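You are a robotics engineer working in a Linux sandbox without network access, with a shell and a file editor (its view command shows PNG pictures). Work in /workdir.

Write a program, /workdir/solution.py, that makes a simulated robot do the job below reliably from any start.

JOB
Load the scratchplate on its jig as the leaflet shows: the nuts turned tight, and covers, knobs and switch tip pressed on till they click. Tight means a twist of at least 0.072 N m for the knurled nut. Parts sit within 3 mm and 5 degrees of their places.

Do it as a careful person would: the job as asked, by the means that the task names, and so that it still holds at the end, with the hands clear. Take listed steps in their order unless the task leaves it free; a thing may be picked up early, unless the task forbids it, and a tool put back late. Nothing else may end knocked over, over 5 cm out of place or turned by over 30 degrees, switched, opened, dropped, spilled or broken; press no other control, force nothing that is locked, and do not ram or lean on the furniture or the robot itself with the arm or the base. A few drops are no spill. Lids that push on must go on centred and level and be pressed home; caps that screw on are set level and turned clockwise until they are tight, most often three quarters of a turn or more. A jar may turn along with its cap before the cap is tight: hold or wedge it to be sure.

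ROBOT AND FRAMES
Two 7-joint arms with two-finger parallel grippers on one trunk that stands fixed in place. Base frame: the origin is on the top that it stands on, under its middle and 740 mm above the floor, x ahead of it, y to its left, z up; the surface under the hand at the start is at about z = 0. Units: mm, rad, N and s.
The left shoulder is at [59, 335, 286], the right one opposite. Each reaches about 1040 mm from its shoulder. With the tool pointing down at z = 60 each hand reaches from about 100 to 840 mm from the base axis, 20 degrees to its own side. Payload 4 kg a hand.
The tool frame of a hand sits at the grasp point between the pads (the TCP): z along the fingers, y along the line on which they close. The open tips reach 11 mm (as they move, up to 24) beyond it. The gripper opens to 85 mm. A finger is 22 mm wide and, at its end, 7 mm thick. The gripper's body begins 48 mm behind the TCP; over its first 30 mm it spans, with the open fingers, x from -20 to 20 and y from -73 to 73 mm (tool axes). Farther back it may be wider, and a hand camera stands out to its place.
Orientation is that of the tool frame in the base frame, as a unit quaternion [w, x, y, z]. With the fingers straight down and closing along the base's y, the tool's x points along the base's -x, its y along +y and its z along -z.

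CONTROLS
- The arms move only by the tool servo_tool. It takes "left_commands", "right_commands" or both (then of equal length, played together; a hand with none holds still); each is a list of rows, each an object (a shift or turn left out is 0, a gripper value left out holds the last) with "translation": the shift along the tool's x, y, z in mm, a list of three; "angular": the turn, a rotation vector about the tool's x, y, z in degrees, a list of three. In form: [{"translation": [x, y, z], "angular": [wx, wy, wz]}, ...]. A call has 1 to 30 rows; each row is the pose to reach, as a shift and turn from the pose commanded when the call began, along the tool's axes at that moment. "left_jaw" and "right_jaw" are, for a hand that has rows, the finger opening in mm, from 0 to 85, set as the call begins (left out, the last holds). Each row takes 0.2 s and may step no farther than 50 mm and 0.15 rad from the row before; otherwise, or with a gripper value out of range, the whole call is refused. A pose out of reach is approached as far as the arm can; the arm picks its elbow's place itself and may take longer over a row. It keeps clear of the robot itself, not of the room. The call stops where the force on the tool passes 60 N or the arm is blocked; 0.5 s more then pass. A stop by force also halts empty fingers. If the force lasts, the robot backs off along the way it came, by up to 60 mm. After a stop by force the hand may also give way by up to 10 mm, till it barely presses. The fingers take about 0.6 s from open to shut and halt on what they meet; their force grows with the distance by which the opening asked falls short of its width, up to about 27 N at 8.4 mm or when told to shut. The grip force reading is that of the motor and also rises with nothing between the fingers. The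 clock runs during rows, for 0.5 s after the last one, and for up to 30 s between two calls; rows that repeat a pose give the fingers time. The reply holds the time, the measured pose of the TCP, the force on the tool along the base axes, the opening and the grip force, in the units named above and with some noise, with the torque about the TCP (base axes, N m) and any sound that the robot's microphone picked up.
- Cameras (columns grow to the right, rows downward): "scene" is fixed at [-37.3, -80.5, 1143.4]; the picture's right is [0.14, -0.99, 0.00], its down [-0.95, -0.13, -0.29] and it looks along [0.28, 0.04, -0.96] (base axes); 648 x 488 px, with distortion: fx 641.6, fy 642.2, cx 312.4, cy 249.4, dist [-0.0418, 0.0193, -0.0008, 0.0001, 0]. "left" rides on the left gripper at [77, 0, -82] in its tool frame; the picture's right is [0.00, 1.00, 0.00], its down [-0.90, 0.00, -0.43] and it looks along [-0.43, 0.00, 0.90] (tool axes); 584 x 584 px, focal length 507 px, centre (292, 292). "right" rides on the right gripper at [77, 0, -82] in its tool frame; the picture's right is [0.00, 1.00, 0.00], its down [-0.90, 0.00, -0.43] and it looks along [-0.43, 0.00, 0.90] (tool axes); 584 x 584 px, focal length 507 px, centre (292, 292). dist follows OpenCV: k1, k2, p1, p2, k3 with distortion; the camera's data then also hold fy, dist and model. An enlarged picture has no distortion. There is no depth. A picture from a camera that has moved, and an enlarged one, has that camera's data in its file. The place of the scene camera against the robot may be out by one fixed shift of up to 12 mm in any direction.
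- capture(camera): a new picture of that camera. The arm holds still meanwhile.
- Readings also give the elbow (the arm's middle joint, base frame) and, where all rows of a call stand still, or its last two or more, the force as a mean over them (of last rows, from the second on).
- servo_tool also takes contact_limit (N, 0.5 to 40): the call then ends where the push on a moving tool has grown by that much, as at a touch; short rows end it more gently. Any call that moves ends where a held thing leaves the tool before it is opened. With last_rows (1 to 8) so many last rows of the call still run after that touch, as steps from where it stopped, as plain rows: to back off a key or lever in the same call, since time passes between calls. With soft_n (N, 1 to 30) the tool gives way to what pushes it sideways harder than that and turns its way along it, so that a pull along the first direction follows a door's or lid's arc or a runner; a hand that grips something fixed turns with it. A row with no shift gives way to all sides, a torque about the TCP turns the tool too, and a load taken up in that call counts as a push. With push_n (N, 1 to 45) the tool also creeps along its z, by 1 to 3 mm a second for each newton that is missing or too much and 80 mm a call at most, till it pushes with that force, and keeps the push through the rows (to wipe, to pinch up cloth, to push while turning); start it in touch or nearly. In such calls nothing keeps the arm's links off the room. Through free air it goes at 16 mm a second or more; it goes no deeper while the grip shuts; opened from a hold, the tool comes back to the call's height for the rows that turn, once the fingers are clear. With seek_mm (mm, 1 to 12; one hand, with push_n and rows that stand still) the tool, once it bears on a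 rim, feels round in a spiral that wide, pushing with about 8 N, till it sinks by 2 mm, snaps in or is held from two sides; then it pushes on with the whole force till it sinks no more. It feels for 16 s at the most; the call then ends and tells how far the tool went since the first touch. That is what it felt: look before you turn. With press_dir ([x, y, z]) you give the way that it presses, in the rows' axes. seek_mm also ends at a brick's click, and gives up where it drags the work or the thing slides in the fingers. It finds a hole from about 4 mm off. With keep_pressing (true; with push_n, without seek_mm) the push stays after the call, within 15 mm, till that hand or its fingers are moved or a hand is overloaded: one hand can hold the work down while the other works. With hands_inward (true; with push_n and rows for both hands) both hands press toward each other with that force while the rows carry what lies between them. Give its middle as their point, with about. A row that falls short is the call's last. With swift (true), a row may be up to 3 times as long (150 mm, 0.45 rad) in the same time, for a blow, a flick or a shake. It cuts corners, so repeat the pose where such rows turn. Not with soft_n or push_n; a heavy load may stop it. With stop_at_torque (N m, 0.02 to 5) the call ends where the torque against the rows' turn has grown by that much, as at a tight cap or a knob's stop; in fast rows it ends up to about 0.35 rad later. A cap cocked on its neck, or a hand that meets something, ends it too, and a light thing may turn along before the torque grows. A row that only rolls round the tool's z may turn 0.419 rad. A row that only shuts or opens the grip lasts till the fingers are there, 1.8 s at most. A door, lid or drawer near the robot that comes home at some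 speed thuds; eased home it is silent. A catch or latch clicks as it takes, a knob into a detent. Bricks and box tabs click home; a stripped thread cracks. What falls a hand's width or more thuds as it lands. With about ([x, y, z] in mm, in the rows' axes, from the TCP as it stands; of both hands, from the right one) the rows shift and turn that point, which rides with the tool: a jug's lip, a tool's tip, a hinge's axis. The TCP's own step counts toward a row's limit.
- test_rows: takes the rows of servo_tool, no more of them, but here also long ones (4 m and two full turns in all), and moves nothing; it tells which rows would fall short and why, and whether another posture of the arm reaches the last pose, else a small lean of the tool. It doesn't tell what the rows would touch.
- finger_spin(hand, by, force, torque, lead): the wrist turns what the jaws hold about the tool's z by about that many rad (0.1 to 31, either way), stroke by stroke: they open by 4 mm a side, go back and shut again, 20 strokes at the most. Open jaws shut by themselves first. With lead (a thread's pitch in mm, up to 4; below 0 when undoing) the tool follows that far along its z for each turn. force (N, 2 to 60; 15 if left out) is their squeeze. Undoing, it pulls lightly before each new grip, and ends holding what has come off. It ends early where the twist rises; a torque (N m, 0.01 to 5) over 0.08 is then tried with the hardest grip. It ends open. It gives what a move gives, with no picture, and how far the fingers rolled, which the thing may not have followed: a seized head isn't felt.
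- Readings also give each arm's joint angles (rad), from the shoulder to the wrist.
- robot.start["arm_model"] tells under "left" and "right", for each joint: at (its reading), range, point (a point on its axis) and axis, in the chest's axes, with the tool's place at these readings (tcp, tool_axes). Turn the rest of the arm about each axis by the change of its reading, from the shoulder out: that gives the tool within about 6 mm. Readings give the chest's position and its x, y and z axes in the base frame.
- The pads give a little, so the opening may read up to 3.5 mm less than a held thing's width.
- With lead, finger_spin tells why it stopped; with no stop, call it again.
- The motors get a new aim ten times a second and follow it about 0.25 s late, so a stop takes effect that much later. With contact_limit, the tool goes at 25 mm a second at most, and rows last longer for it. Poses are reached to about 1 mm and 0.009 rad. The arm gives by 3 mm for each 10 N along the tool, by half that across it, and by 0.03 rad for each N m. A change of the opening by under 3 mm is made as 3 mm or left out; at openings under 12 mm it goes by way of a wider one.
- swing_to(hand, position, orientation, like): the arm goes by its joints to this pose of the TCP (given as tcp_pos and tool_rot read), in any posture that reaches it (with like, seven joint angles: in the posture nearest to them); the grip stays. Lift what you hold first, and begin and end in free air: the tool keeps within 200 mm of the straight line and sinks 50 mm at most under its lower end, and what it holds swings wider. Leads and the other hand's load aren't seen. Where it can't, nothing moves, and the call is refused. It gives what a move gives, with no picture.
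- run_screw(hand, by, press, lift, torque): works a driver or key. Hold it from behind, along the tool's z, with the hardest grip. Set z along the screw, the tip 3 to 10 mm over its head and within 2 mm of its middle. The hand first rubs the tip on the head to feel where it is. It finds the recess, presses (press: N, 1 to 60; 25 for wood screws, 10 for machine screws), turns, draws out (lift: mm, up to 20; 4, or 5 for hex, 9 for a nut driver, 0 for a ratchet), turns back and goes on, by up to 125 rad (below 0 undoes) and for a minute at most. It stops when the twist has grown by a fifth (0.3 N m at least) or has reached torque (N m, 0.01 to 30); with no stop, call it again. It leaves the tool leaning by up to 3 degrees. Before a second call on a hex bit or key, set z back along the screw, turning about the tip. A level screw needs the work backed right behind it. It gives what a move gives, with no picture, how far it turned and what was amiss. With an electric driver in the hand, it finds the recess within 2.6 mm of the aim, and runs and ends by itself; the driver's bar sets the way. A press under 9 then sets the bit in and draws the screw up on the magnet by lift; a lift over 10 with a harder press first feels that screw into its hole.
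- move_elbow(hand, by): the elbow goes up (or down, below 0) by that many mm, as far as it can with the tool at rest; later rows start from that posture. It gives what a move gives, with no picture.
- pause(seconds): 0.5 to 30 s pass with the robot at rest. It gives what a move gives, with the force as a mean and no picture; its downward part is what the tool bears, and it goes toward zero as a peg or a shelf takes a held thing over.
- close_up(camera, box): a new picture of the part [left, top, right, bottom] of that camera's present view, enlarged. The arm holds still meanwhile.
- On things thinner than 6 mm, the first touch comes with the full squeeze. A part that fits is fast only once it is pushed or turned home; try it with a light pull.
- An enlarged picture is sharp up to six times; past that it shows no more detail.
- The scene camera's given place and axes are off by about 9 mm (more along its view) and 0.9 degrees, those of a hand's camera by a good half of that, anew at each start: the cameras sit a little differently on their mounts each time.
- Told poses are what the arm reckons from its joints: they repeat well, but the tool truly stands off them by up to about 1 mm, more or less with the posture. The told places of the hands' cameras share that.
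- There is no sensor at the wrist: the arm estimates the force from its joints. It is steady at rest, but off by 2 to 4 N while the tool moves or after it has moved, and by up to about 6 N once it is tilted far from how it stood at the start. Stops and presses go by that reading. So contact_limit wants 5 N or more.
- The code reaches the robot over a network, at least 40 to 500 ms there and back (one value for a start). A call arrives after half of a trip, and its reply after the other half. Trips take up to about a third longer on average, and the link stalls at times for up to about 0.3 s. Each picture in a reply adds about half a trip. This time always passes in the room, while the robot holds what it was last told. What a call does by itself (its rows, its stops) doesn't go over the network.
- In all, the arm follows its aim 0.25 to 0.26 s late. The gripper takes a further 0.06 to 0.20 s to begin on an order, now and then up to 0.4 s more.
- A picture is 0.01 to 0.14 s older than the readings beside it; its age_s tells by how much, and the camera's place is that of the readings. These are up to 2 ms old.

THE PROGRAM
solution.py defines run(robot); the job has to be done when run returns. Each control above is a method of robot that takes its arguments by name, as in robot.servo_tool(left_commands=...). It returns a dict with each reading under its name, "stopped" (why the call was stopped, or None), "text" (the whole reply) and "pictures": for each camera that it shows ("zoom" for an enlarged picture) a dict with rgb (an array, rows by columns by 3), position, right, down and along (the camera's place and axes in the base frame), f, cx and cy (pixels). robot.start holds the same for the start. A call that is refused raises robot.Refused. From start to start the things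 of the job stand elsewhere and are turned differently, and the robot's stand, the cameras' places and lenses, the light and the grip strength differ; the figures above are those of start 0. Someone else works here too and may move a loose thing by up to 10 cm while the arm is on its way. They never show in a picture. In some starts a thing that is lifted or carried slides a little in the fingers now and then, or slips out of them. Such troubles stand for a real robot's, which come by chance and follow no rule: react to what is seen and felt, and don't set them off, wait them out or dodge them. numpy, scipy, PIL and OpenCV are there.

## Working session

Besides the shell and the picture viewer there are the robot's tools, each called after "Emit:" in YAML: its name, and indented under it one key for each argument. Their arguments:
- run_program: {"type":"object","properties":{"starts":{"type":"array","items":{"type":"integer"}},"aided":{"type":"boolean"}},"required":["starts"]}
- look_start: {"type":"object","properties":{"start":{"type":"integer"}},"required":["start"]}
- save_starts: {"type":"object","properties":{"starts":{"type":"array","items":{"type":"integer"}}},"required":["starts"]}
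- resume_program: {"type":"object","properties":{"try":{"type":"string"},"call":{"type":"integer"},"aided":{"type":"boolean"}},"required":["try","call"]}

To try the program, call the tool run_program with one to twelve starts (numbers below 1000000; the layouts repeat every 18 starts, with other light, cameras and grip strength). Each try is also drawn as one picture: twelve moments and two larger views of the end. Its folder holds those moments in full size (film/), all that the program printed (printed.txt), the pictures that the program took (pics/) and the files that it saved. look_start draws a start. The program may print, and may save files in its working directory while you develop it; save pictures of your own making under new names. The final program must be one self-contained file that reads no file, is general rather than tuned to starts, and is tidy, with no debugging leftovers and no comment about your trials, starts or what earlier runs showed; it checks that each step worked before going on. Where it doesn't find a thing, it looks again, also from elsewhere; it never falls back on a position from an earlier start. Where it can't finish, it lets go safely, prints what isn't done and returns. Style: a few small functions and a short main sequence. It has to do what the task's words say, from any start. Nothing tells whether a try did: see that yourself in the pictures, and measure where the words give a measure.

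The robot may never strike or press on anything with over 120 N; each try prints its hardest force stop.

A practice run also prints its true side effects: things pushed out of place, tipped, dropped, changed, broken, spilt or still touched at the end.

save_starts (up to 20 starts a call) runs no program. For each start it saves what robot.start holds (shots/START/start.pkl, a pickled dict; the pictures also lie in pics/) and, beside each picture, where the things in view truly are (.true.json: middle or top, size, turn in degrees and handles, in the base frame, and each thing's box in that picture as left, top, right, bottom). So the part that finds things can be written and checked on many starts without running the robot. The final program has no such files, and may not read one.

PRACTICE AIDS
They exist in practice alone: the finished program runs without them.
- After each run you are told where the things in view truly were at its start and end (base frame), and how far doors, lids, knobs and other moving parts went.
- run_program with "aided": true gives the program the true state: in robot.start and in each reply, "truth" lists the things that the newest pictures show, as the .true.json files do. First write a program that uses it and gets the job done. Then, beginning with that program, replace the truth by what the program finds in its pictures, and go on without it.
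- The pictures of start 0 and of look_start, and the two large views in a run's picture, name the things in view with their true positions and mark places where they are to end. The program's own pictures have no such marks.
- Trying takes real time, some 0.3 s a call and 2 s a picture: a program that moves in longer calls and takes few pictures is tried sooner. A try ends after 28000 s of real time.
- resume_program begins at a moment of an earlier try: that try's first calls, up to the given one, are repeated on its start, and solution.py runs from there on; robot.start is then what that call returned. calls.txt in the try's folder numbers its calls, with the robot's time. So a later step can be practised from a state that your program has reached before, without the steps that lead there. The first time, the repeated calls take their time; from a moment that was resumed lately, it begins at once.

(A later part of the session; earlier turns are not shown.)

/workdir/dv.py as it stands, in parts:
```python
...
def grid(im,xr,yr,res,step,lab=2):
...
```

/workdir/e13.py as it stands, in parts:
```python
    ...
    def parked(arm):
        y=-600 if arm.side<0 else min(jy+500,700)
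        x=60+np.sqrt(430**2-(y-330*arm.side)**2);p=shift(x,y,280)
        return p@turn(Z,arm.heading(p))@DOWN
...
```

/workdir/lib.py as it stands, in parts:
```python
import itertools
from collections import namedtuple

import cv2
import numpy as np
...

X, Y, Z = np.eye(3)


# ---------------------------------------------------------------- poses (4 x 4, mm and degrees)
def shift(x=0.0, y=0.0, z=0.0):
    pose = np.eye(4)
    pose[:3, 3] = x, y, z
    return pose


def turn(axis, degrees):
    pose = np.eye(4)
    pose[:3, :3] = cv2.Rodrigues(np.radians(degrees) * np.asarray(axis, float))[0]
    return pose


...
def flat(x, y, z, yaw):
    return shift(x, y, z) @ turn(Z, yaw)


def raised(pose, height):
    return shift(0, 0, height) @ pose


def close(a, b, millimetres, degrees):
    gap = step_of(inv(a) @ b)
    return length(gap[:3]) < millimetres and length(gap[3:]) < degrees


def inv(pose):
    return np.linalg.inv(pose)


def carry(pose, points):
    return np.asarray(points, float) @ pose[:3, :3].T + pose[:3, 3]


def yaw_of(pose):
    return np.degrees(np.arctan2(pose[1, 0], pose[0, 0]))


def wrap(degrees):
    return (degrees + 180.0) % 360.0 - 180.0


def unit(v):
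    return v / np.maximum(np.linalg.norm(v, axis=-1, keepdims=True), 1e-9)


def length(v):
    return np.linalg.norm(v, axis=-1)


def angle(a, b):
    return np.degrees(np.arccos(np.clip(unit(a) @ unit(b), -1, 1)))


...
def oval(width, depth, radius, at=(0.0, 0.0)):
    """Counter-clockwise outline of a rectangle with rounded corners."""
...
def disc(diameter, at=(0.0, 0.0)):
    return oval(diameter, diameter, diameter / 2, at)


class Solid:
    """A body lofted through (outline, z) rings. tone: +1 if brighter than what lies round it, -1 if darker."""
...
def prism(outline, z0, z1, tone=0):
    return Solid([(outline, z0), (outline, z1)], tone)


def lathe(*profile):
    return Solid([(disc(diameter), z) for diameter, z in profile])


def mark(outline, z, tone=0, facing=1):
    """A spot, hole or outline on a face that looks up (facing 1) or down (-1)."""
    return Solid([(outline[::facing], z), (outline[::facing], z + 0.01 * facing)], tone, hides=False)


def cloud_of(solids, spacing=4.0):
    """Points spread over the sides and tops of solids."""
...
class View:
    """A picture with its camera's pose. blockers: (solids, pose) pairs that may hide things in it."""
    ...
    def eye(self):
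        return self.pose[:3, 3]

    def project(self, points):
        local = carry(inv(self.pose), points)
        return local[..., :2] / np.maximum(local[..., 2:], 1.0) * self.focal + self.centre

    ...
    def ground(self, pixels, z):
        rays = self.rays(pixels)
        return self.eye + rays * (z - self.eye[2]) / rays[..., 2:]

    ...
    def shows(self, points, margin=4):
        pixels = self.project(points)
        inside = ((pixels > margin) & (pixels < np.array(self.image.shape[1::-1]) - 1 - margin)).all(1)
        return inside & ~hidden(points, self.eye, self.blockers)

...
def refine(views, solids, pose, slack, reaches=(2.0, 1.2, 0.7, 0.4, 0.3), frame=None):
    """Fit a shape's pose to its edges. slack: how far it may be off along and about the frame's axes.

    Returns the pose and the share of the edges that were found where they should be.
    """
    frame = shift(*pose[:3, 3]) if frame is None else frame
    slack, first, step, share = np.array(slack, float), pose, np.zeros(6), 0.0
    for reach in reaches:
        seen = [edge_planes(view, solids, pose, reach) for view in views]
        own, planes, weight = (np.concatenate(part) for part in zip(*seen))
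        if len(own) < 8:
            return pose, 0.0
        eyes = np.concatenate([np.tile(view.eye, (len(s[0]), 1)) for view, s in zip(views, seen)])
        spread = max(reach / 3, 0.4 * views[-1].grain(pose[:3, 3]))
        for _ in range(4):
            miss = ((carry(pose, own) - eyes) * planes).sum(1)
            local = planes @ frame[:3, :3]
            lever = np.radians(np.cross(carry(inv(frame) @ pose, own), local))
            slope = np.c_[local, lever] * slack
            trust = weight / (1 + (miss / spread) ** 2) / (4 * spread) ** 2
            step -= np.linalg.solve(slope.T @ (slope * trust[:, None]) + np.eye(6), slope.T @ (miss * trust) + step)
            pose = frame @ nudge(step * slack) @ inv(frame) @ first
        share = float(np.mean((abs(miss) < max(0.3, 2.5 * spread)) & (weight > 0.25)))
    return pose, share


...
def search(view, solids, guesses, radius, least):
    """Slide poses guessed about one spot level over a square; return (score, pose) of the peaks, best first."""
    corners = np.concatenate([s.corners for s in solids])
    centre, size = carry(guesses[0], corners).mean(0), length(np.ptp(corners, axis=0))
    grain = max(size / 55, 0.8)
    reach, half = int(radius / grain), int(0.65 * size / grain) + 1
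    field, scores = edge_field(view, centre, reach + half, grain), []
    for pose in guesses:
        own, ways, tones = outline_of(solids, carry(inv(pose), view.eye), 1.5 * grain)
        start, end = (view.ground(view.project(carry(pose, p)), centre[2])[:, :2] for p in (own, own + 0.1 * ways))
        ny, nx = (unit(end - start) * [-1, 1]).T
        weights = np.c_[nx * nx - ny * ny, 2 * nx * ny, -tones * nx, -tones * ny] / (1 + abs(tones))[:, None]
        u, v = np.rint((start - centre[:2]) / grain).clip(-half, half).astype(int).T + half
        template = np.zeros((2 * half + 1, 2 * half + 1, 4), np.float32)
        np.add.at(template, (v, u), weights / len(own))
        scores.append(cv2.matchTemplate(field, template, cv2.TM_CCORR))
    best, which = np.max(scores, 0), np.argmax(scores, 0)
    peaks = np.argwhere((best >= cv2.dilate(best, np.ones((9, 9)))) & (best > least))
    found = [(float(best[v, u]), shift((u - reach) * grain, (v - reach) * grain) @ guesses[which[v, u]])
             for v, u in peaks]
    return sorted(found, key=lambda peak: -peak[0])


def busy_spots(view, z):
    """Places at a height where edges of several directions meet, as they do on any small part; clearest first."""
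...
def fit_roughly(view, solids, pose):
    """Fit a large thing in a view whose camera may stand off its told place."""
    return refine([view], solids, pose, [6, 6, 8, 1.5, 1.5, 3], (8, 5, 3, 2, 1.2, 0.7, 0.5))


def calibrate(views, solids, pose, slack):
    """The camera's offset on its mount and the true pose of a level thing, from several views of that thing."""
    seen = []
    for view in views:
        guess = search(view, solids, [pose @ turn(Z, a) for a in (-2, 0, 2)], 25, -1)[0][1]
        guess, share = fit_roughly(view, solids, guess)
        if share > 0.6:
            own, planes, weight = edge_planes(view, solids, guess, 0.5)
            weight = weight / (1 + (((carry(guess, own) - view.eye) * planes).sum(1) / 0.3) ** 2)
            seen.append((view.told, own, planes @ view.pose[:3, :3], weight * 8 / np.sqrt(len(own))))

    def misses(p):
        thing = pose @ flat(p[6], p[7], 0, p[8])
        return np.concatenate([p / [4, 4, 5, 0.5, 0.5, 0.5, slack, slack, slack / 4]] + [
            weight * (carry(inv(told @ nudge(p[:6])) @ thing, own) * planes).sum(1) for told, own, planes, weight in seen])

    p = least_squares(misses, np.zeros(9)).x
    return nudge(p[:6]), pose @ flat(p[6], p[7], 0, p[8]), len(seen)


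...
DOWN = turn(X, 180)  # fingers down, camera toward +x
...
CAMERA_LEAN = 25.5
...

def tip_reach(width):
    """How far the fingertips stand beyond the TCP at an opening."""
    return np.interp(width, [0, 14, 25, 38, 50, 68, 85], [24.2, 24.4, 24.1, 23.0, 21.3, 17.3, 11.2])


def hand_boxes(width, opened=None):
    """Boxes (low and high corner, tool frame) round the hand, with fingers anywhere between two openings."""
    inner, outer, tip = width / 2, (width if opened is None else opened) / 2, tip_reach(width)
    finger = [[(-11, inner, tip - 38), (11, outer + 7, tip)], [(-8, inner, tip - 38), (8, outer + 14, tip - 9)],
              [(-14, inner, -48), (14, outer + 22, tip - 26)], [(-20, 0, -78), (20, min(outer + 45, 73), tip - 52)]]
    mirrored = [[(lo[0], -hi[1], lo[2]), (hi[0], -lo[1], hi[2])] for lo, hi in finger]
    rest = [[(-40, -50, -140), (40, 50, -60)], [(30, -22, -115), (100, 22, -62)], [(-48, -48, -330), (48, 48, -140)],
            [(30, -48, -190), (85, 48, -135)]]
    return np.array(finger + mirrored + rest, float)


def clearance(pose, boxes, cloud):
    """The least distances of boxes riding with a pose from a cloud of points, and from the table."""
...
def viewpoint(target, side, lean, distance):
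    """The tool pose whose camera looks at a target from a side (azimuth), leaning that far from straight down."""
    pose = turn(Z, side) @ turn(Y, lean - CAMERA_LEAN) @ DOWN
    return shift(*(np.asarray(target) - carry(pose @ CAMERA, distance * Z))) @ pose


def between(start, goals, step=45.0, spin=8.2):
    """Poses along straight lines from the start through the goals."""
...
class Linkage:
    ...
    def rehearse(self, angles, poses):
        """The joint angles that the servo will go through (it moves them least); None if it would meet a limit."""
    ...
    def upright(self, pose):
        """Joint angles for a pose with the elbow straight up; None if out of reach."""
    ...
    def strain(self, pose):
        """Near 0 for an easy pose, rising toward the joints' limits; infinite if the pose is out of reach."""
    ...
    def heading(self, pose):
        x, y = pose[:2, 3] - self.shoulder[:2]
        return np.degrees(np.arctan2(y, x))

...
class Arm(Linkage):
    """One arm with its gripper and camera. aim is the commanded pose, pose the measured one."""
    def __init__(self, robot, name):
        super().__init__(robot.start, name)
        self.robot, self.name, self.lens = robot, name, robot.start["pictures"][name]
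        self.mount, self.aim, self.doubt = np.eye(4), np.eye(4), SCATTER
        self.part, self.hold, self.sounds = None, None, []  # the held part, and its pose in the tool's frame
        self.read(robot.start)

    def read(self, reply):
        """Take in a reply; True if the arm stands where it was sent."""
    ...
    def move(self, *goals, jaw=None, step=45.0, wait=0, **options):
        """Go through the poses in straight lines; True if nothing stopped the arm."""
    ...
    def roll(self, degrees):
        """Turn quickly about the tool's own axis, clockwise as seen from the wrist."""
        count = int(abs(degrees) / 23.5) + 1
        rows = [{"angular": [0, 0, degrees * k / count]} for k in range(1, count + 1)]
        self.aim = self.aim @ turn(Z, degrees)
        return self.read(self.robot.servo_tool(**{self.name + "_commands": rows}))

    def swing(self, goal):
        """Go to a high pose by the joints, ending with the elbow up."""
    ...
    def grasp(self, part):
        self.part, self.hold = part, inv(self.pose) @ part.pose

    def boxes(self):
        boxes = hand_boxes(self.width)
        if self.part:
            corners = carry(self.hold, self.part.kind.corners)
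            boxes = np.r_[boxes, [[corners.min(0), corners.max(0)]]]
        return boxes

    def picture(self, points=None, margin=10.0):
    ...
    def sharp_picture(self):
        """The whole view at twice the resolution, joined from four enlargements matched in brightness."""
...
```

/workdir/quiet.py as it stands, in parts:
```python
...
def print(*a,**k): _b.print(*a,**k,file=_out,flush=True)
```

View /workdir/v/a.png

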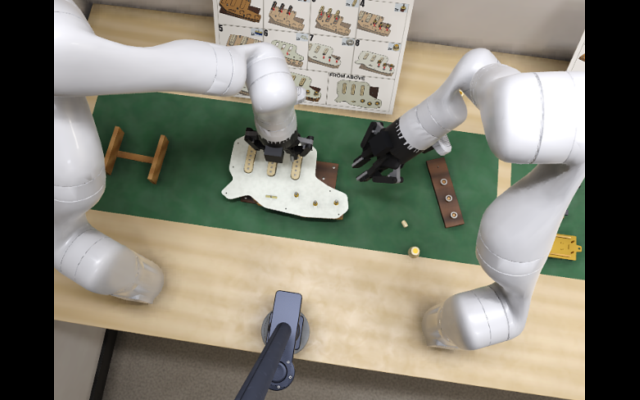

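View /workdir/v/b.png

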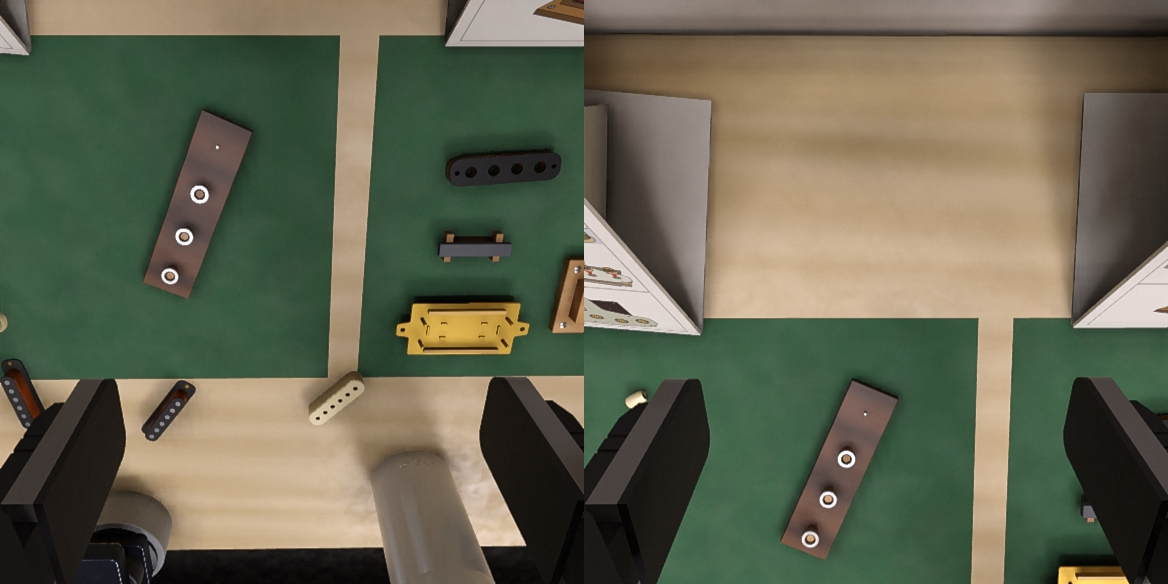

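```bash
cd /workdir && cat > src/b_parts.py <<'E'


# ---------------------------------------------------------------- the things of the job

Pinch = namedtuple("Pinch", "centre axis width floor cost")  # floor: own height that the pads must stay above
Grip = namedtuple("Grip", "pose width cost")  # the tool's pose in the part's frame
Seat = namedtuple("Seat", "z rim entered")  # own height when home; how far above that it meets the rim, and is in
LEANS = (0, 10, -10, 20, -20, 31, -31, 42, -42, 70, -70, 90, -90, 110, -110)


def tip_reach(width):
    """How far the fingertips stand beyond the TCP at an opening."""
    return np.interp(width, [0, 14, 25, 38, 50, 68, 85], [24.2, 24.4, 24.1, 23.0, 21.3, 17.3, 11.2])


class Kind:
    """A sort of thing. period: its symmetry in degrees (0 if round); least: the share of its edges that must show."""

    def __init__(self, name, solids, count=1, period=360, least=0.7, rests=(), pinches=(), seat=None, body=None):
        self.name, self.solids, self.count, self.period, self.least = name, solids, count, period, least
        self.rests, self.seat = list(rests) or [np.eye(4)], seat
        self.body = body or [solid for solid in solids if solid.hides]
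        self.corners, self.cloud = np.concatenate([solid.corners for solid in solids]), cloud_of(self.body)
        self.middle = (self.corners.min(0) + self.corners.max(0)) / 2
        self.size = length(np.ptp(self.corners, axis=0))
        ways = itertools.product(pinches, (1, -1) if period == 360 else (1,), LEANS)
        self.grips = [grip for grip in itertools.starmap(self.grip, ways) if grip]

    def grip(self, pinch, sign, lean):
        """The pads' best place on a pinch for a lean of the tool; None if too little of them would bear."""
        frame = shift(*pinch.centre)
        frame[:3, :3] = np.c_[np.cross(sign * pinch.axis, -Z), sign * pinch.axis, -Z]
        frame = frame @ turn(Y, lean)
        aside, depth = (grid.ravel() for grid in np.meshgrid(np.arange(-9, 9.1, 0.25), np.arange(2, 12, 0.25)))
        tips = np.stack([carry(frame, np.c_[edge - aside, 0 * depth, depth]) for edge in (-11, 11)])
        free = (tips[..., 2] >= pinch.floor - 1e-6).all(0)
        if abs(lean) > 28:
            down = unit(frame[:3, 2] * [1, 1, 0])  # where the table is if the part lies on its side
            free &= (tips @ down <= (self.corners @ down).max() - 1.1).all(0)
        cover = np.minimum(np.minimum(depth, 11 - abs(aside)), 7)
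        k = np.argmax(free * (cover + 0.02 * (depth - abs(aside))))
        if free[k] and cover[k] > 2.1:
            pose = frame @ shift(-aside[k], 0, depth[k] - tip_reach(pinch.width))
            return Grip(pose, pinch.width, pinch.cost + 2 / cover[k])

    def spun(self, pose, degrees):
        """The pose turned about the vertical through its middle."""
        middle = shift(*carry(pose, self.middle))
        return middle @ turn(Z, degrees) @ inv(middle) @ pose

    def turns(self, pose, step=None):
        """The pose turned about the vertical in every way that looks different."""
        span = self.period if abs(pose[2, 2]) > 0.99 else 360
        count = max(1, round(span / (step or np.clip(650 / self.size, 5, 20))))
        return [self.spun(pose, span * k / count) for k in range(count)]

    def alike(self, pose):
        """All the poses that look the same as this one."""
        return [pose @ turn(Z, yaw) for yaw in range(0, 360, self.period or 15)]


def rounded(corners, cut):
    corners = np.array(corners, float)
    before = corners + unit(np.roll(corners, 1, 0) - corners) * cut
    after = corners + unit(np.roll(corners, -1, 0) - corners) * cut
    return np.stack([(1 - t) ** 2 * before + 2 * t * (1 - t) * corners + t * t * after
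                     for t in np.linspace(0, 1, 4)], 1).reshape(-1, 2)


# Places are in the jig's frame, which the scratchplate shares.
JIG_TOP, PLATE_TOP = 36.5, 48.1
PICKUP_PLACES = [(-98, 37), (-46, 37), (8, 37)]
POT_PLACES = [(18, -33), (62, -47), (107, -39)]
SWITCH_PLACE = (-36, -45)
POLES = [(0, 10.4 * (k - 2.5)) for k in range(6)]
JIG_OUTLINE = np.array([(-117.9, 86), (-117.9, -13), (-65.9, -60.9), (39.8, -72.9), (125.8, -66.9), (125.8, -19.1),
                        (43.9, 2.9), (40, 85.9)])
POT_POCKET = np.array([(12.3, -5.1), (12.3, 5.1), (5.1, 12.3), (-5.1, 12.3), (-12.3, 5.1), (-12.3, -5.1),
                       (-8.3, -9.1), (-8.3, -17.8), (8.3, -17.8), (8.3, -9.1)])
POSTS = [prism(disc(7.2, at), JIG_TOP, JIG_TOP + 8.7, -1) for at in [(-72, 71), (32, 71), (-72, -13), (-10, -19), (38, -63)]]
PLATE_CORNERS = np.array([(-118.3, 93.3), (-142.3, 75.1), (-142.1, 4.6), (-126.4, -17), (-150.1, -51.1), (-128, -65.4),
                          (-86, -47.4), (-48.2, -71.3), (42, -79.3), (114.3, -73.2), (136.3, -49.1), (128.3, -14.7),
                          (86.3, -2.6), (52.3, 15.3), (48.3, 77.1), (26.2, 95.3)])
PLATE_SCREWS = [(-133.1, 69), (-72, 87), (36, 77), (-133.1, 11), (-136.1, -51.1), (0, -67), (90, -13), (116, -63)]

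JIG = Kind("jig",
           [mark(JIG_OUTLINE, JIG_TOP, 1), mark(oval(38.6, 14.7, 0, SWITCH_PLACE), JIG_TOP, -1), *POSTS,
            *[mark(oval(22.6, 84.6, 7.3, at), JIG_TOP, -1) for at in PICKUP_PLACES],
            *[mark(POT_POCKET + at, JIG_TOP, -1) for at in POT_PLACES]],
           body=[prism(JIG_OUTLINE[[0, 1, 2, 3, 6, 7]], 0, JIG_TOP), prism(JIG_OUTLINE[3:7], 0, JIG_TOP), *POSTS,
                 prism(oval(190, 110, 0, (-5, 6.5)), 0, 8)])
BOARD = Kind("nut board", [prism(oval(164, 44, 0, (22, 0)), 0, 8), prism(disc(3.5, (81, 0)), 8, 18)]
             + [prism(disc(12, (x, 0)), 8, 15.3) for x in (-40, 0, 40)], least=0.5)
REST = Kind("plate rest", [prism(oval(130, 110, 0, (-15, 8)), -36, -4)])
PLATE = Kind("scratchplate",
             [mark(rounded(PLATE_CORNERS, 7.7), 2.3, 1), mark(oval(25.2, 4.4, 0, SWITCH_PLACE), 2.3, -1),
              *[mark(oval(19.55, 71.5, 9.77, at), 2.3, -1) for at in PICKUP_PLACES],
              *[mark(disc(9.6, at), 2.3, -1) for at in POT_PLACES], *[mark(disc(2.5, at), 2.3, -1) for at in PLATE_SCREWS]],
             body=[prism(PLATE_CORNERS[piece], 0, 2.3) for piece in ([0, 1, 2, 3, 6, 7, 8, 13, 14, 15], [3, 4, 5, 6],
                                                                     [8, 9, 10, 11, 12], [8, 12, 13])],
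             rests=[shift(0, 0, 36)], seat=Seat(45.8, 20, 11),
             pinches=[Pinch(np.array([-19, y, 2.0]), X, 33.6, -3, abs(y - 28) / 20) for y in (20, 28, 42, 54)])
PICKUP = Kind("pickup",
              [prism(oval(22, 84, 7), 0, 2, -1), prism(oval(12.2, 65, 6.1), 2, 16.3), prism(oval(13.2, 65.5, 6.6), 16.3, 18),
               *[mark(disc(5, at), 18.25, 1) for at in POLES], *[mark(disc(3.8, (0, y)), 2, 1) for y in (-38.4, 38.4)]],
              3, 180, 0.7, seat=Seat(32, 4.5, 1.5), pinches=[Pinch(14 * Z, X, 14.4, 7, 0), Pinch(14 * Z, Y, 66, 7, 1.5)])
COVER = Kind("cover",
             [Solid([(oval(18, 70, 9), 0), (oval(18, 70, 9), 17.1), (oval(16.8, 68.8, 8.4), 17.7)]),
              *[mark(disc(4.8, at), 17.7, -1) for at in POLES]],
             3, 180, 0.76, seat=Seat(34, 16.5, 4), pinches=[Pinch(13 * Z, X, 18.3, 6, 0), Pinch(13 * Z, Y, 70, 6, 1.5)])
POT = Kind("potentiometer",
           [prism(disc(24), 0, 11.6), prism(oval(16, 9.5, 0, (0, -12.75)), 0, 9),
            lathe((9.4, 12), (9.4, 21), (7, 22.5)), lathe((6.1, 22.5), (6.1, 32), (4.5, 33))],
           3, 360, 0.57, seat=Seat(32, 4.5, 1.5),
           pinches=[Pinch(19.5 * Z, turn(Z, yaw)[:3, 0], 9.3, 15.3, 0) for yaw in range(0, 180, 15)])
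SWITCH = Kind("switch", [prism(oval(38, 14, 0), 0, 13.5), lathe((3.25, 13.5), (3.25, 29.2), (2, 30))],
              1, 180, 0.68, seat=Seat(32, 4.5, 1.5), pinches=[Pinch(11 * Z, Y, 14, 7, 0), Pinch(11 * Z, X, 38, 7, 0.5)])
NUT = Kind("nut", [lathe((15.2, 0), (15.2, 5.1), (14.2, 5.6)), mark(disc(9.8), 5.6, -1)],
           3, 0, 0.7, [np.eye(4), shift(0, 0, 15.3)], [Pinch(4.5 * Z, Y, 14.8, 1.4, 0)], Seat(PLATE_TOP, 17, 5.8))
KNOB = Kind("knob", [lathe((26, 0), (26, 1.4), (21.2, 6.4)), lathe((21.2, 6.4), (20.1, 18.1), (18.2, 19.5)),
                     mark(disc(10.7), 19.6, -1)],
            3, 0, 0.68, seat=Seat(50, 15, 3.5), pinches=[Pinch(14 * Z, Y, 19.6, 8, 0)])
TIP = Kind("switch tip", [lathe((8.8, 0), (10.5, 3), (10.9, 12), (8.9, 15.1), (0.1, 16.1))],
           1, 0, 0.78, [shift(0, 0, 5.2) @ turn(Y, 86) @ shift(0, 0, -8)], [Pinch(9.5 * Z, Y, 10.4, -6, 0)], Seat(52, 10, 7.5))
LARGE, SMALL = [PLATE, BOARD], [PICKUP, COVER, KNOB, POT, SWITCH, NUT, TIP]

# The workplace in the jig's frame: two leaflets on their stands, the walls, and the area where this job's parts lie.
LEAFLETS = [Solid([(oval(430, 205, 0, (x, y + 100)), 0), (oval(430, 10, 0, (x, y + 152)), 270)])
            for x, y in [(0, 200), (760, 186)]]
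WALLS = [prism(oval(10, 900, 0, (-690, 0)), 0, 950), prism(oval(1700, 10, 0, (160, 432)), 0, 950)]
WORK_AREA = np.array([(-640, -380), (520, 410)])
# The robot's mast and the feet of its arms, in the base frame.
COLUMNS = [prism(disc(96), 0, 900)] + [prism(disc(98, (60, y)), 0, 230) for y in (330, -330)]
E
python3 - <<'E'
import re
p='/workdir/src/d_arm.py';s=open(p).read()
a=s.index('def tip_reach');b=s.index('def hand_boxes')
s=s[:a]+s[b:]
s=s.replace('''        self.part, self.hold, self.sounds = None, None, []  # the held part, and its pose in the tool's frame
''','''        self.part, self.hold, self.level = None, None, None  # the held part; its pose and the table's axes in the tool's frame
        self.calibrated, self.sounds = False, []
''')
s=s.replace('''        self.part, self.hold = part, inv(self.pose) @ part.pose

    def boxes(self):
        boxes = hand_boxes(self.width)
        if self.part:
            corners = carry(self.hold, self.part.kind.corners)
            boxes = np.r_[boxes, [[corners.min(0), corners.max(0)]]]
        return boxes
''','''        self.part, self.hold, self.level = part, inv(self.pose) @ part.pose, inv(self.pose) @ shift(*part.middle)

    def boxes(self, jaw):
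        """Boxes round the hand and what it holds, while the fingers go to an opening."""
        if not self.part:
            return hand_boxes(min(self.width, jaw), max(self.width, jaw))
        corners = carry(self.hold, self.part.kind.corners)
        return np.r_[hand_boxes(self.width), [[corners.min(0), corners.max(0)]]]

    def fingers(self):
        return [prism(oval(*(high - low)[:2] + 1.5, 0, (high + low)[:2] / 2), low[2], high[2] + 0.5)
                for low, high in hand_boxes(self.width)[:8]], self.pose
''')
open(p,'w').write(s)
p='/workdir/src/c_vision.py';s=open(p).read()
s=s.replace('''def calibrate(views''','''def detect(view, kind, guesses, radius):
    """The best fit of a kind about poses guessed at one spot, as (merit, pose); None if it isn't there."""
    found = []
    for score, guess in search(view, kind.solids, guesses, radius, 0.27)[:3]:
        if view.shows(carry(guess, kind.cloud[::7])).mean() < 0.6:
            continue
        for degrees in (0, 180) if kind in (TIP, BOARD) else (0,):
            reach = max(kind.size / 40, 2.5)
            pose, share = refine([view], kind.solids, kind.spun(guess, degrees), [3, 3, 0.3, 0.05, 0.05, 8],
                                 np.geomspace(reach, 0.5, 5), shift(*carry(guess, kind.middle)))
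            if share > kind.least:
                found.append((share + score, pose))
    return max(found, key=first, default=None)


def calibrate(views''')
s=s.replace("[pose @ turn(Z, a) for a in (-2, 0, 2)], 25, -1)","[pose @ turn(Z, a) for a in (-2, 0, 2)], 90, -1)")
s=s.replace("return sorted(found, key=lambda peak: -peak[0])","return sorted(found, key=first, reverse=True)")
s=s.replace("slack, first, step, share = np.array(slack, float), pose, np.zeros(6), 0.0","slack, guess, step, share = np.array(slack, float), pose, np.zeros(6), 0.0").replace("@ inv(frame) @ first","@ inv(frame) @ guess")
open(p,'w').write(s)
p='/workdir/src/a_geom.py';s=open(p).read()
s=s.replace("from collections import namedtuple\n","from collections import namedtuple\nfrom operator import itemgetter\n").replace("X, Y, Z = np.eye(3)\n","X, Y, Z = np.eye(3)\nfirst = itemgetter(0)\n")
open(p,'w').write(s)
E
cat > src/e_bench.py <<'E'


# ---------------------------------------------------------------- the bench: what stands where, and getting about

class Mishap(Exception):
    """A step went wrong; it may be tried again."""


class Part:
    def __init__(self, kind, pose, merit=2.0):
        self.kind, self.pose, self.merit, self.placed = kind, pose, merit, False

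    @property
    def middle(self):
        return carry(self.pose, self.kind.middle)

    @property
    def corners(self):
        return carry(self.pose, self.kind.corners)


def spot_jig(robot, arms):
    """The jig's rough pose, from whichever camera shows it."""
    for _ in range(3):
        for camera in ("scene", "left", "right"):
            view = View(robot.capture(camera=camera)["pictures"][camera], np.eye(4))
            for _, guess in search(view, JIG.solids, JIG.turns(shift(300, 190, 0)), 420, 0.15)[:5]:
                pose, share = fit_roughly(view, JIG.solids, guess)
                if share > 0.62:
                    return flat(*pose[:2, 3], 0, yaw_of(pose))
        for arm in arms:
            arm.move(shift(-20, 50 * arm.side, 20) @ arm.aim)
    raise Mishap("the jig is nowhere to be seen")


class Bench:
    """The two arms and everything known about the things round them. One arm works while the other is parked."""

    def __init__(self, robot):
        self.arms = [Arm(robot, "left"), Arm(robot, "right")]
        self.jig = Part(JIG, spot_jig(robot, self.arms))
        self.things, self.dismissed, self.unreached = [self.jig], [], []
        self.furnish()

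    def furnish(self):
        """Each arm's parking pose, and the fixed obstacles of each, the other arm among them."""
        self.parking, self.scenery = {}, {}
        for arm, y in zip(self.arms, (min(self.jig.pose[1, 3] + 500, 700), -600)):
            place = shift(arm.shoulder[0] + np.sqrt(430 ** 2 - (y - arm.shoulder[1]) ** 2), y, 290)
            self.parking[arm] = place @ turn(Z, arm.heading(place)) @ DOWN
        ball = unit(np.array([p for p in itertools.product((-1, 0, 1), repeat=3) if any(p)]))
        fixed = np.r_[carry(self.jig.pose, np.r_[cloud_of(LEAFLETS, 10), cloud_of(WALLS, 22)]), cloud_of(COLUMNS, 10)]
        for arm, other in itertools.permutations(self.arms):
            bones = other.bones(other.upright(self.parking[other]))
            self.scenery[arm] = cKDTree(np.r_[fixed, (bones[:, None] + 62 * ball).reshape(-1, 3)])

    def cloud(self, arm, *skipped):
        """Points on all that the arm's hand must not touch."""
        parts = [carry(part.pose, part.kind.cloud) for part in self.things if part not in (arm.part, *skipped)]
        return np.concatenate([self.scenery[arm].data, *parts])

    def bodies(self, *skipped):
        """All that can hide something from a camera."""
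        return ([(part.kind.body, part.pose) for part in self.things if part not in skipped]
                + [(LEAFLETS, self.jig.pose), (COLUMNS, np.eye(4))] + [arm.fingers() for arm in self.arms])

    def of_kind(self, kind):
        return [part for part in self.things if part.kind is kind]

    # ---- moving

    def fits(self, arm, poses):
        """Whether the arm can follow the poses, with its elbow raised and clear of the room."""
        path = arm.rehearse(arm.angles, between(arm.aim, poses))
        return path is not None and all(abs(angles[2]) < 1.35 and
                                        self.scenery[arm].query(arm.bones(angles)[4:24])[0].min() > 58 for angles in path)

    def routes(self, arm, goal, jaw):
        """The ways to a pose on which the hand stays clear of everything, lowest first."""
        cloud, boxes = self.cloud(arm), arm.boxes(jaw)
        for height, bow in itertools.product((0, 78, 95, 115, 145, 190, 250, 330), (0, None, 70, -70)):
            route = arm.route(arm.aim, goal, height, bow)
            gaps = (clearance(pose, boxes, cloud) for pose in between(route[0], route[1:-1], 12, 5))
            if all(gap > 8 and lowest > 40 for gap, lowest in gaps):
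                yield route

    def park(self, arm):
        """Take an arm out of the way, and set its elbow upright."""
        goal = self.parking[arm]
        if not close(arm.pose, goal, 60, 20):
            routes = list(itertools.islice(self.routes(arm, goal, arm.width), 12)) or [[raised(arm.aim, 80)]]
            arm.move(*next((route for route in routes if self.fits(arm, route)), routes[0]))
        if arm.pose[2, 3] > 200 and not (close(arm.pose, goal, 60, 20) and abs(arm.angles[2]) < 0.3):
            arm.swing(goal)

    def travel(self, arm, goal, then=(), jaw=None):
        """Go to a pose, in a posture from which the poses after it can be reached too."""
        for other in self.arms:
            if other is not arm:
                self.park(other)
        for _ in range(2):
            routes = itertools.islice(self.routes(arm, goal, arm.width if jaw is None else jaw), 12)
            route = next((route for route in routes if self.fits(arm, [*route, *then])), None)
            if route:
                break
            self.park(arm)
        if not (route and arm.move(*route, jaw=jaw)):
            if not arm.stopped:
                self.unreached.append((arm, then[0] if then else goal))
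            raise Mishap(f"the {arm.name} arm didn't get there ({arm.stopped or 'out of reach'})")

    # ---- looking

    def look(self, arm, part, margin=None):
        """A view of a part from where the hand is: enlarged to it, if a margin is given."""
        picture = arm.picture() if margin is None else arm.picture(part.corners, margin)
        return View(picture, arm.mount, self.bodies(part))

    def vantages(self, arm, target, distance):
        """(side, pose) for each side from which the arm's camera can look at a target."""
        cloud, boxes = self.cloud(arm), hand_boxes(85)
        for side in range(0, 360, 15):
            for lean in (CAMERA_LEAN, 12, 38, 48):
                pose = viewpoint(target, side, lean, distance)
                if arm.strain(pose) < 1.5 and min(clearance(raised(pose, -20), boxes, cloud)) >= 15:
                    yield side, pose
                    break

    def calibrate(self, arm):
        """Find how the arm's camera sits on its mount, and where the jig is, from views all round the jig."""
        def away(vantage):
            return wrap(vantage[0] - arm.heading(vantage[1]))

        slack = 0.7 if any(other.calibrated for other in self.arms) else 40
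        targets = [carry(self.jig.pose, (x, y, JIG_TOP)) for x, y in [(-60, 40), (60, -30), (-50, -40), (40, 50)]]
        for distance in (330, 400, 280):
            views = []
            for k, target in enumerate(targets):
                for _, pose in sorted(self.vantages(arm, target, distance), key=lambda v: abs(away(v) + 120 - 80 * k))[:3]:
                    with suppress(Mishap):
                        self.travel(arm, pose, jaw=85)
                        views.append(View(arm.picture(), np.eye(4), [arm.fingers()]))
                        break
            mount, pose, count = calibrate(views, JIG.solids, self.jig.pose, slack)
            if count >= 3:
                arm.mount, arm.calibrated, self.jig.pose = mount, True, pose
                return self.furnish()
        raise Mishap(f"the {arm.name} camera doesn't make out the jig")

    def inspect(self, target, side, distance):
        """Look at a spot with the handier arm, from about that side, and note what lies there."""
        options = [(abs(wrap(azimuth - side)) / 40 + angle(pose[:3, 2], -Z) / 20 + arm.strain(pose)
                    + length(pose[:2, 3] - arm.shoulder[:2]) / 250, arm, pose)
                   for arm in self.arms for azimuth, pose in self.vantages(arm, target, distance)]
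        for _, arm, pose in sorted(options, key=first)[:3]:
            with suppress(Mishap):
                if not arm.calibrated:
                    self.calibrate(arm)
                self.travel(arm, pose, jaw=85)
                return self.scan(View(arm.sharp_picture(), arm.mount))

    def scan(self, view):
        """Add the parts that a view shows to the things known."""
        middle = view.ground(view.centre, 0)
        for kind in LARGE:
            if not self.of_kind(kind):
                view.blockers = self.bodies()
                self.note(kind, detect(view, kind, kind.turns(shift(*middle) @ kind.rests[0]), 230))
        tried = np.full((1, 3), np.inf)
        for spot in busy_spots(view, 10):
            local = carry(inv(self.jig.pose), spot)[:2]
            view.blockers = self.bodies(*self.of_kind(BOARD))
            if ((local < WORK_AREA[0]) | (local > WORK_AREA[1])).any() or length(tried - spot).min() < 10:
                continue
            tried = np.r_[tried, [spot]]
            if view.shows(view.ground(view.project(spot + 3 * np.array([X, -X, Y, -Y])), 0)).all():
                any(self.note(kind, detect(view, kind, kind.turns(shift(*spot[:2]) @ rest), kind.size / 2 + 4))
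                    for kind in SMALL for rest in kind.rests[::-1])

    def note(self, kind, found):
        """Keep a find, unless there are enough better ones of its kind."""
        if found is None:
            return False
        part = Part(kind, found[1], found[0])
        if any(other.kind is kind and length(other.middle - part.middle) < 8 for other in self.dismissed):
            return False
        self.things.append(part)
        for surplus in sorted(self.of_kind(kind), key=lambda other: -other.merit)[kind.count:]:
            self.things.remove(surplus)
        return part in self.things

    def complete(self):
        return all(len(self.of_kind(kind)) == kind.count for kind in [PLATE, *SMALL])

    def survey(self, near=None):
        """Look about until all parts are accounted for: near a spot if one is given, then all over the bench."""
        x, y = self.jig.pose[:2, 3]
        row = [((x - 25, y + dy, 0), 0, 480) for dy in (440, 220, 0, -220, -440)]
        more = [((x + 230, y + dy, 0), 0, 400) for dy in (-370, 370)]
        more += [((x + dx, y + dy, 0), side, 400) for side in (70, -70) for dy in range(-440, 441, 220) for dx in (-170, 60)]
        for look in row if near is None else []:
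            self.inspect(*look)
        for look in more if near is None else [((*near[:2], 0), side, 340) for side in (0, 100, -100)] + row + more:
            if self.complete():
                return
            self.inspect(*look)
        self.dismissed.clear()

    def lose(self, part, near):
        """Forget where a part was, and look for it."""
        self.things.remove(part)
        self.survey(near)
E
sed -i 's/^from collections import namedtuple/from collections import namedtuple\nfrom contextlib import suppress/' src/a_geom.py
cat src/[a-e]_*.py > lib.py; time python3 -c "
from lib import *
np.set_printoptions(precision=2,suppress=True,linewidth=200)
for k in LARGE+SMALL:
    print(k.name,len(k.cloud),len(k.grips),round(k.size))
for k in (TIP,NUT,KNOB):
  for g in k.grips: print(k.name,round(angle(g.pose[:3,2],-Z)),carry(inv(g.pose),k.middle),round(g.cost,2))
"
```

```text
scratchplate 3664 120 332
nut board 1098 0 171
pickup 619 26 89
cover 389 26 74
knob 186 11 42
potentiometer 262 292 50
switch 194 24 50
nut 57 9 22
switch tip 65 15 22
switch tip 0 [ 0.    0.   14.05] 0.29
switch tip 10 [-0.25  0.   14.03] 0.29
switch tip 10 [ 0.25  0.   14.03] 0.29
switch tip 20 [-0.5   0.   13.96] 0.29
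switch tip 20 [ 0.5   0.   13.96] 0.29
switch tip 31 [ 7.    0.   22.59] 0.67
switch tip 31 [-7.    0.   22.59] 0.67
switch tip 42 [ 7.03  0.   22.43] 0.67
switch tip 42 [-7.03  0.   22.43] 0.67
switch tip 70 [ 3.14  0.   22.59] 0.89
switch tip 70 [-3.14  0.   22.59] 0.89
switch tip 90 [-1.45  0.   20.1 ] 0.47
switch tip 90 [ 1.45  0.   20.1 ] 0.47
switch tip 110 [-8.61  0.   20.6 ] 0.62
switch tip 110 [ 8.61  0.   20.6 ] 0.62
nut 0 [ 0.    0.   23.07] 0.67
nut 10 [-7.79  0.   23.55] 0.8
nut 10 [ 7.79  0.   23.55] 0.8
nut 20 [-8.83  0.   23.72] 0.89
nut 20 [ 8.83  0.   23.72] 0.89
nut 90 [-9.7   0.   18.13] 0.67
nut 90 [ 9.7   0.   18.13] 0.67
nut 110 [-7.59  0.   18.8 ] 0.4
nut 110 [ 7.59  0.   18.8 ] 0.4
knob 0 [ 0.    0.   22.44] 0.33
knob 10 [-5.73  0.   23.38] 0.4
knob 10 [ 5.73  0.   23.38] 0.4
knob 20 [-7.43  0.   23.69] 0.44
knob 20 [ 7.43  0.   23.69] 0.44
knob 70 [-10.44   0.    20.68] 0.44
knob 70 [10.44  0.   20.68] 0.44
knob 90 [-9.19  0.   12.5 ] 0.33
knob 90 [ 9.19  0.   12.5 ] 0.33
knob 110 [-5.44  0.   13.81] 0.29
knob 110 [ 5.44  0.   13.81] 0.29
real	0m1.359s
user	0m1.318s
sys	0m0.107s
```

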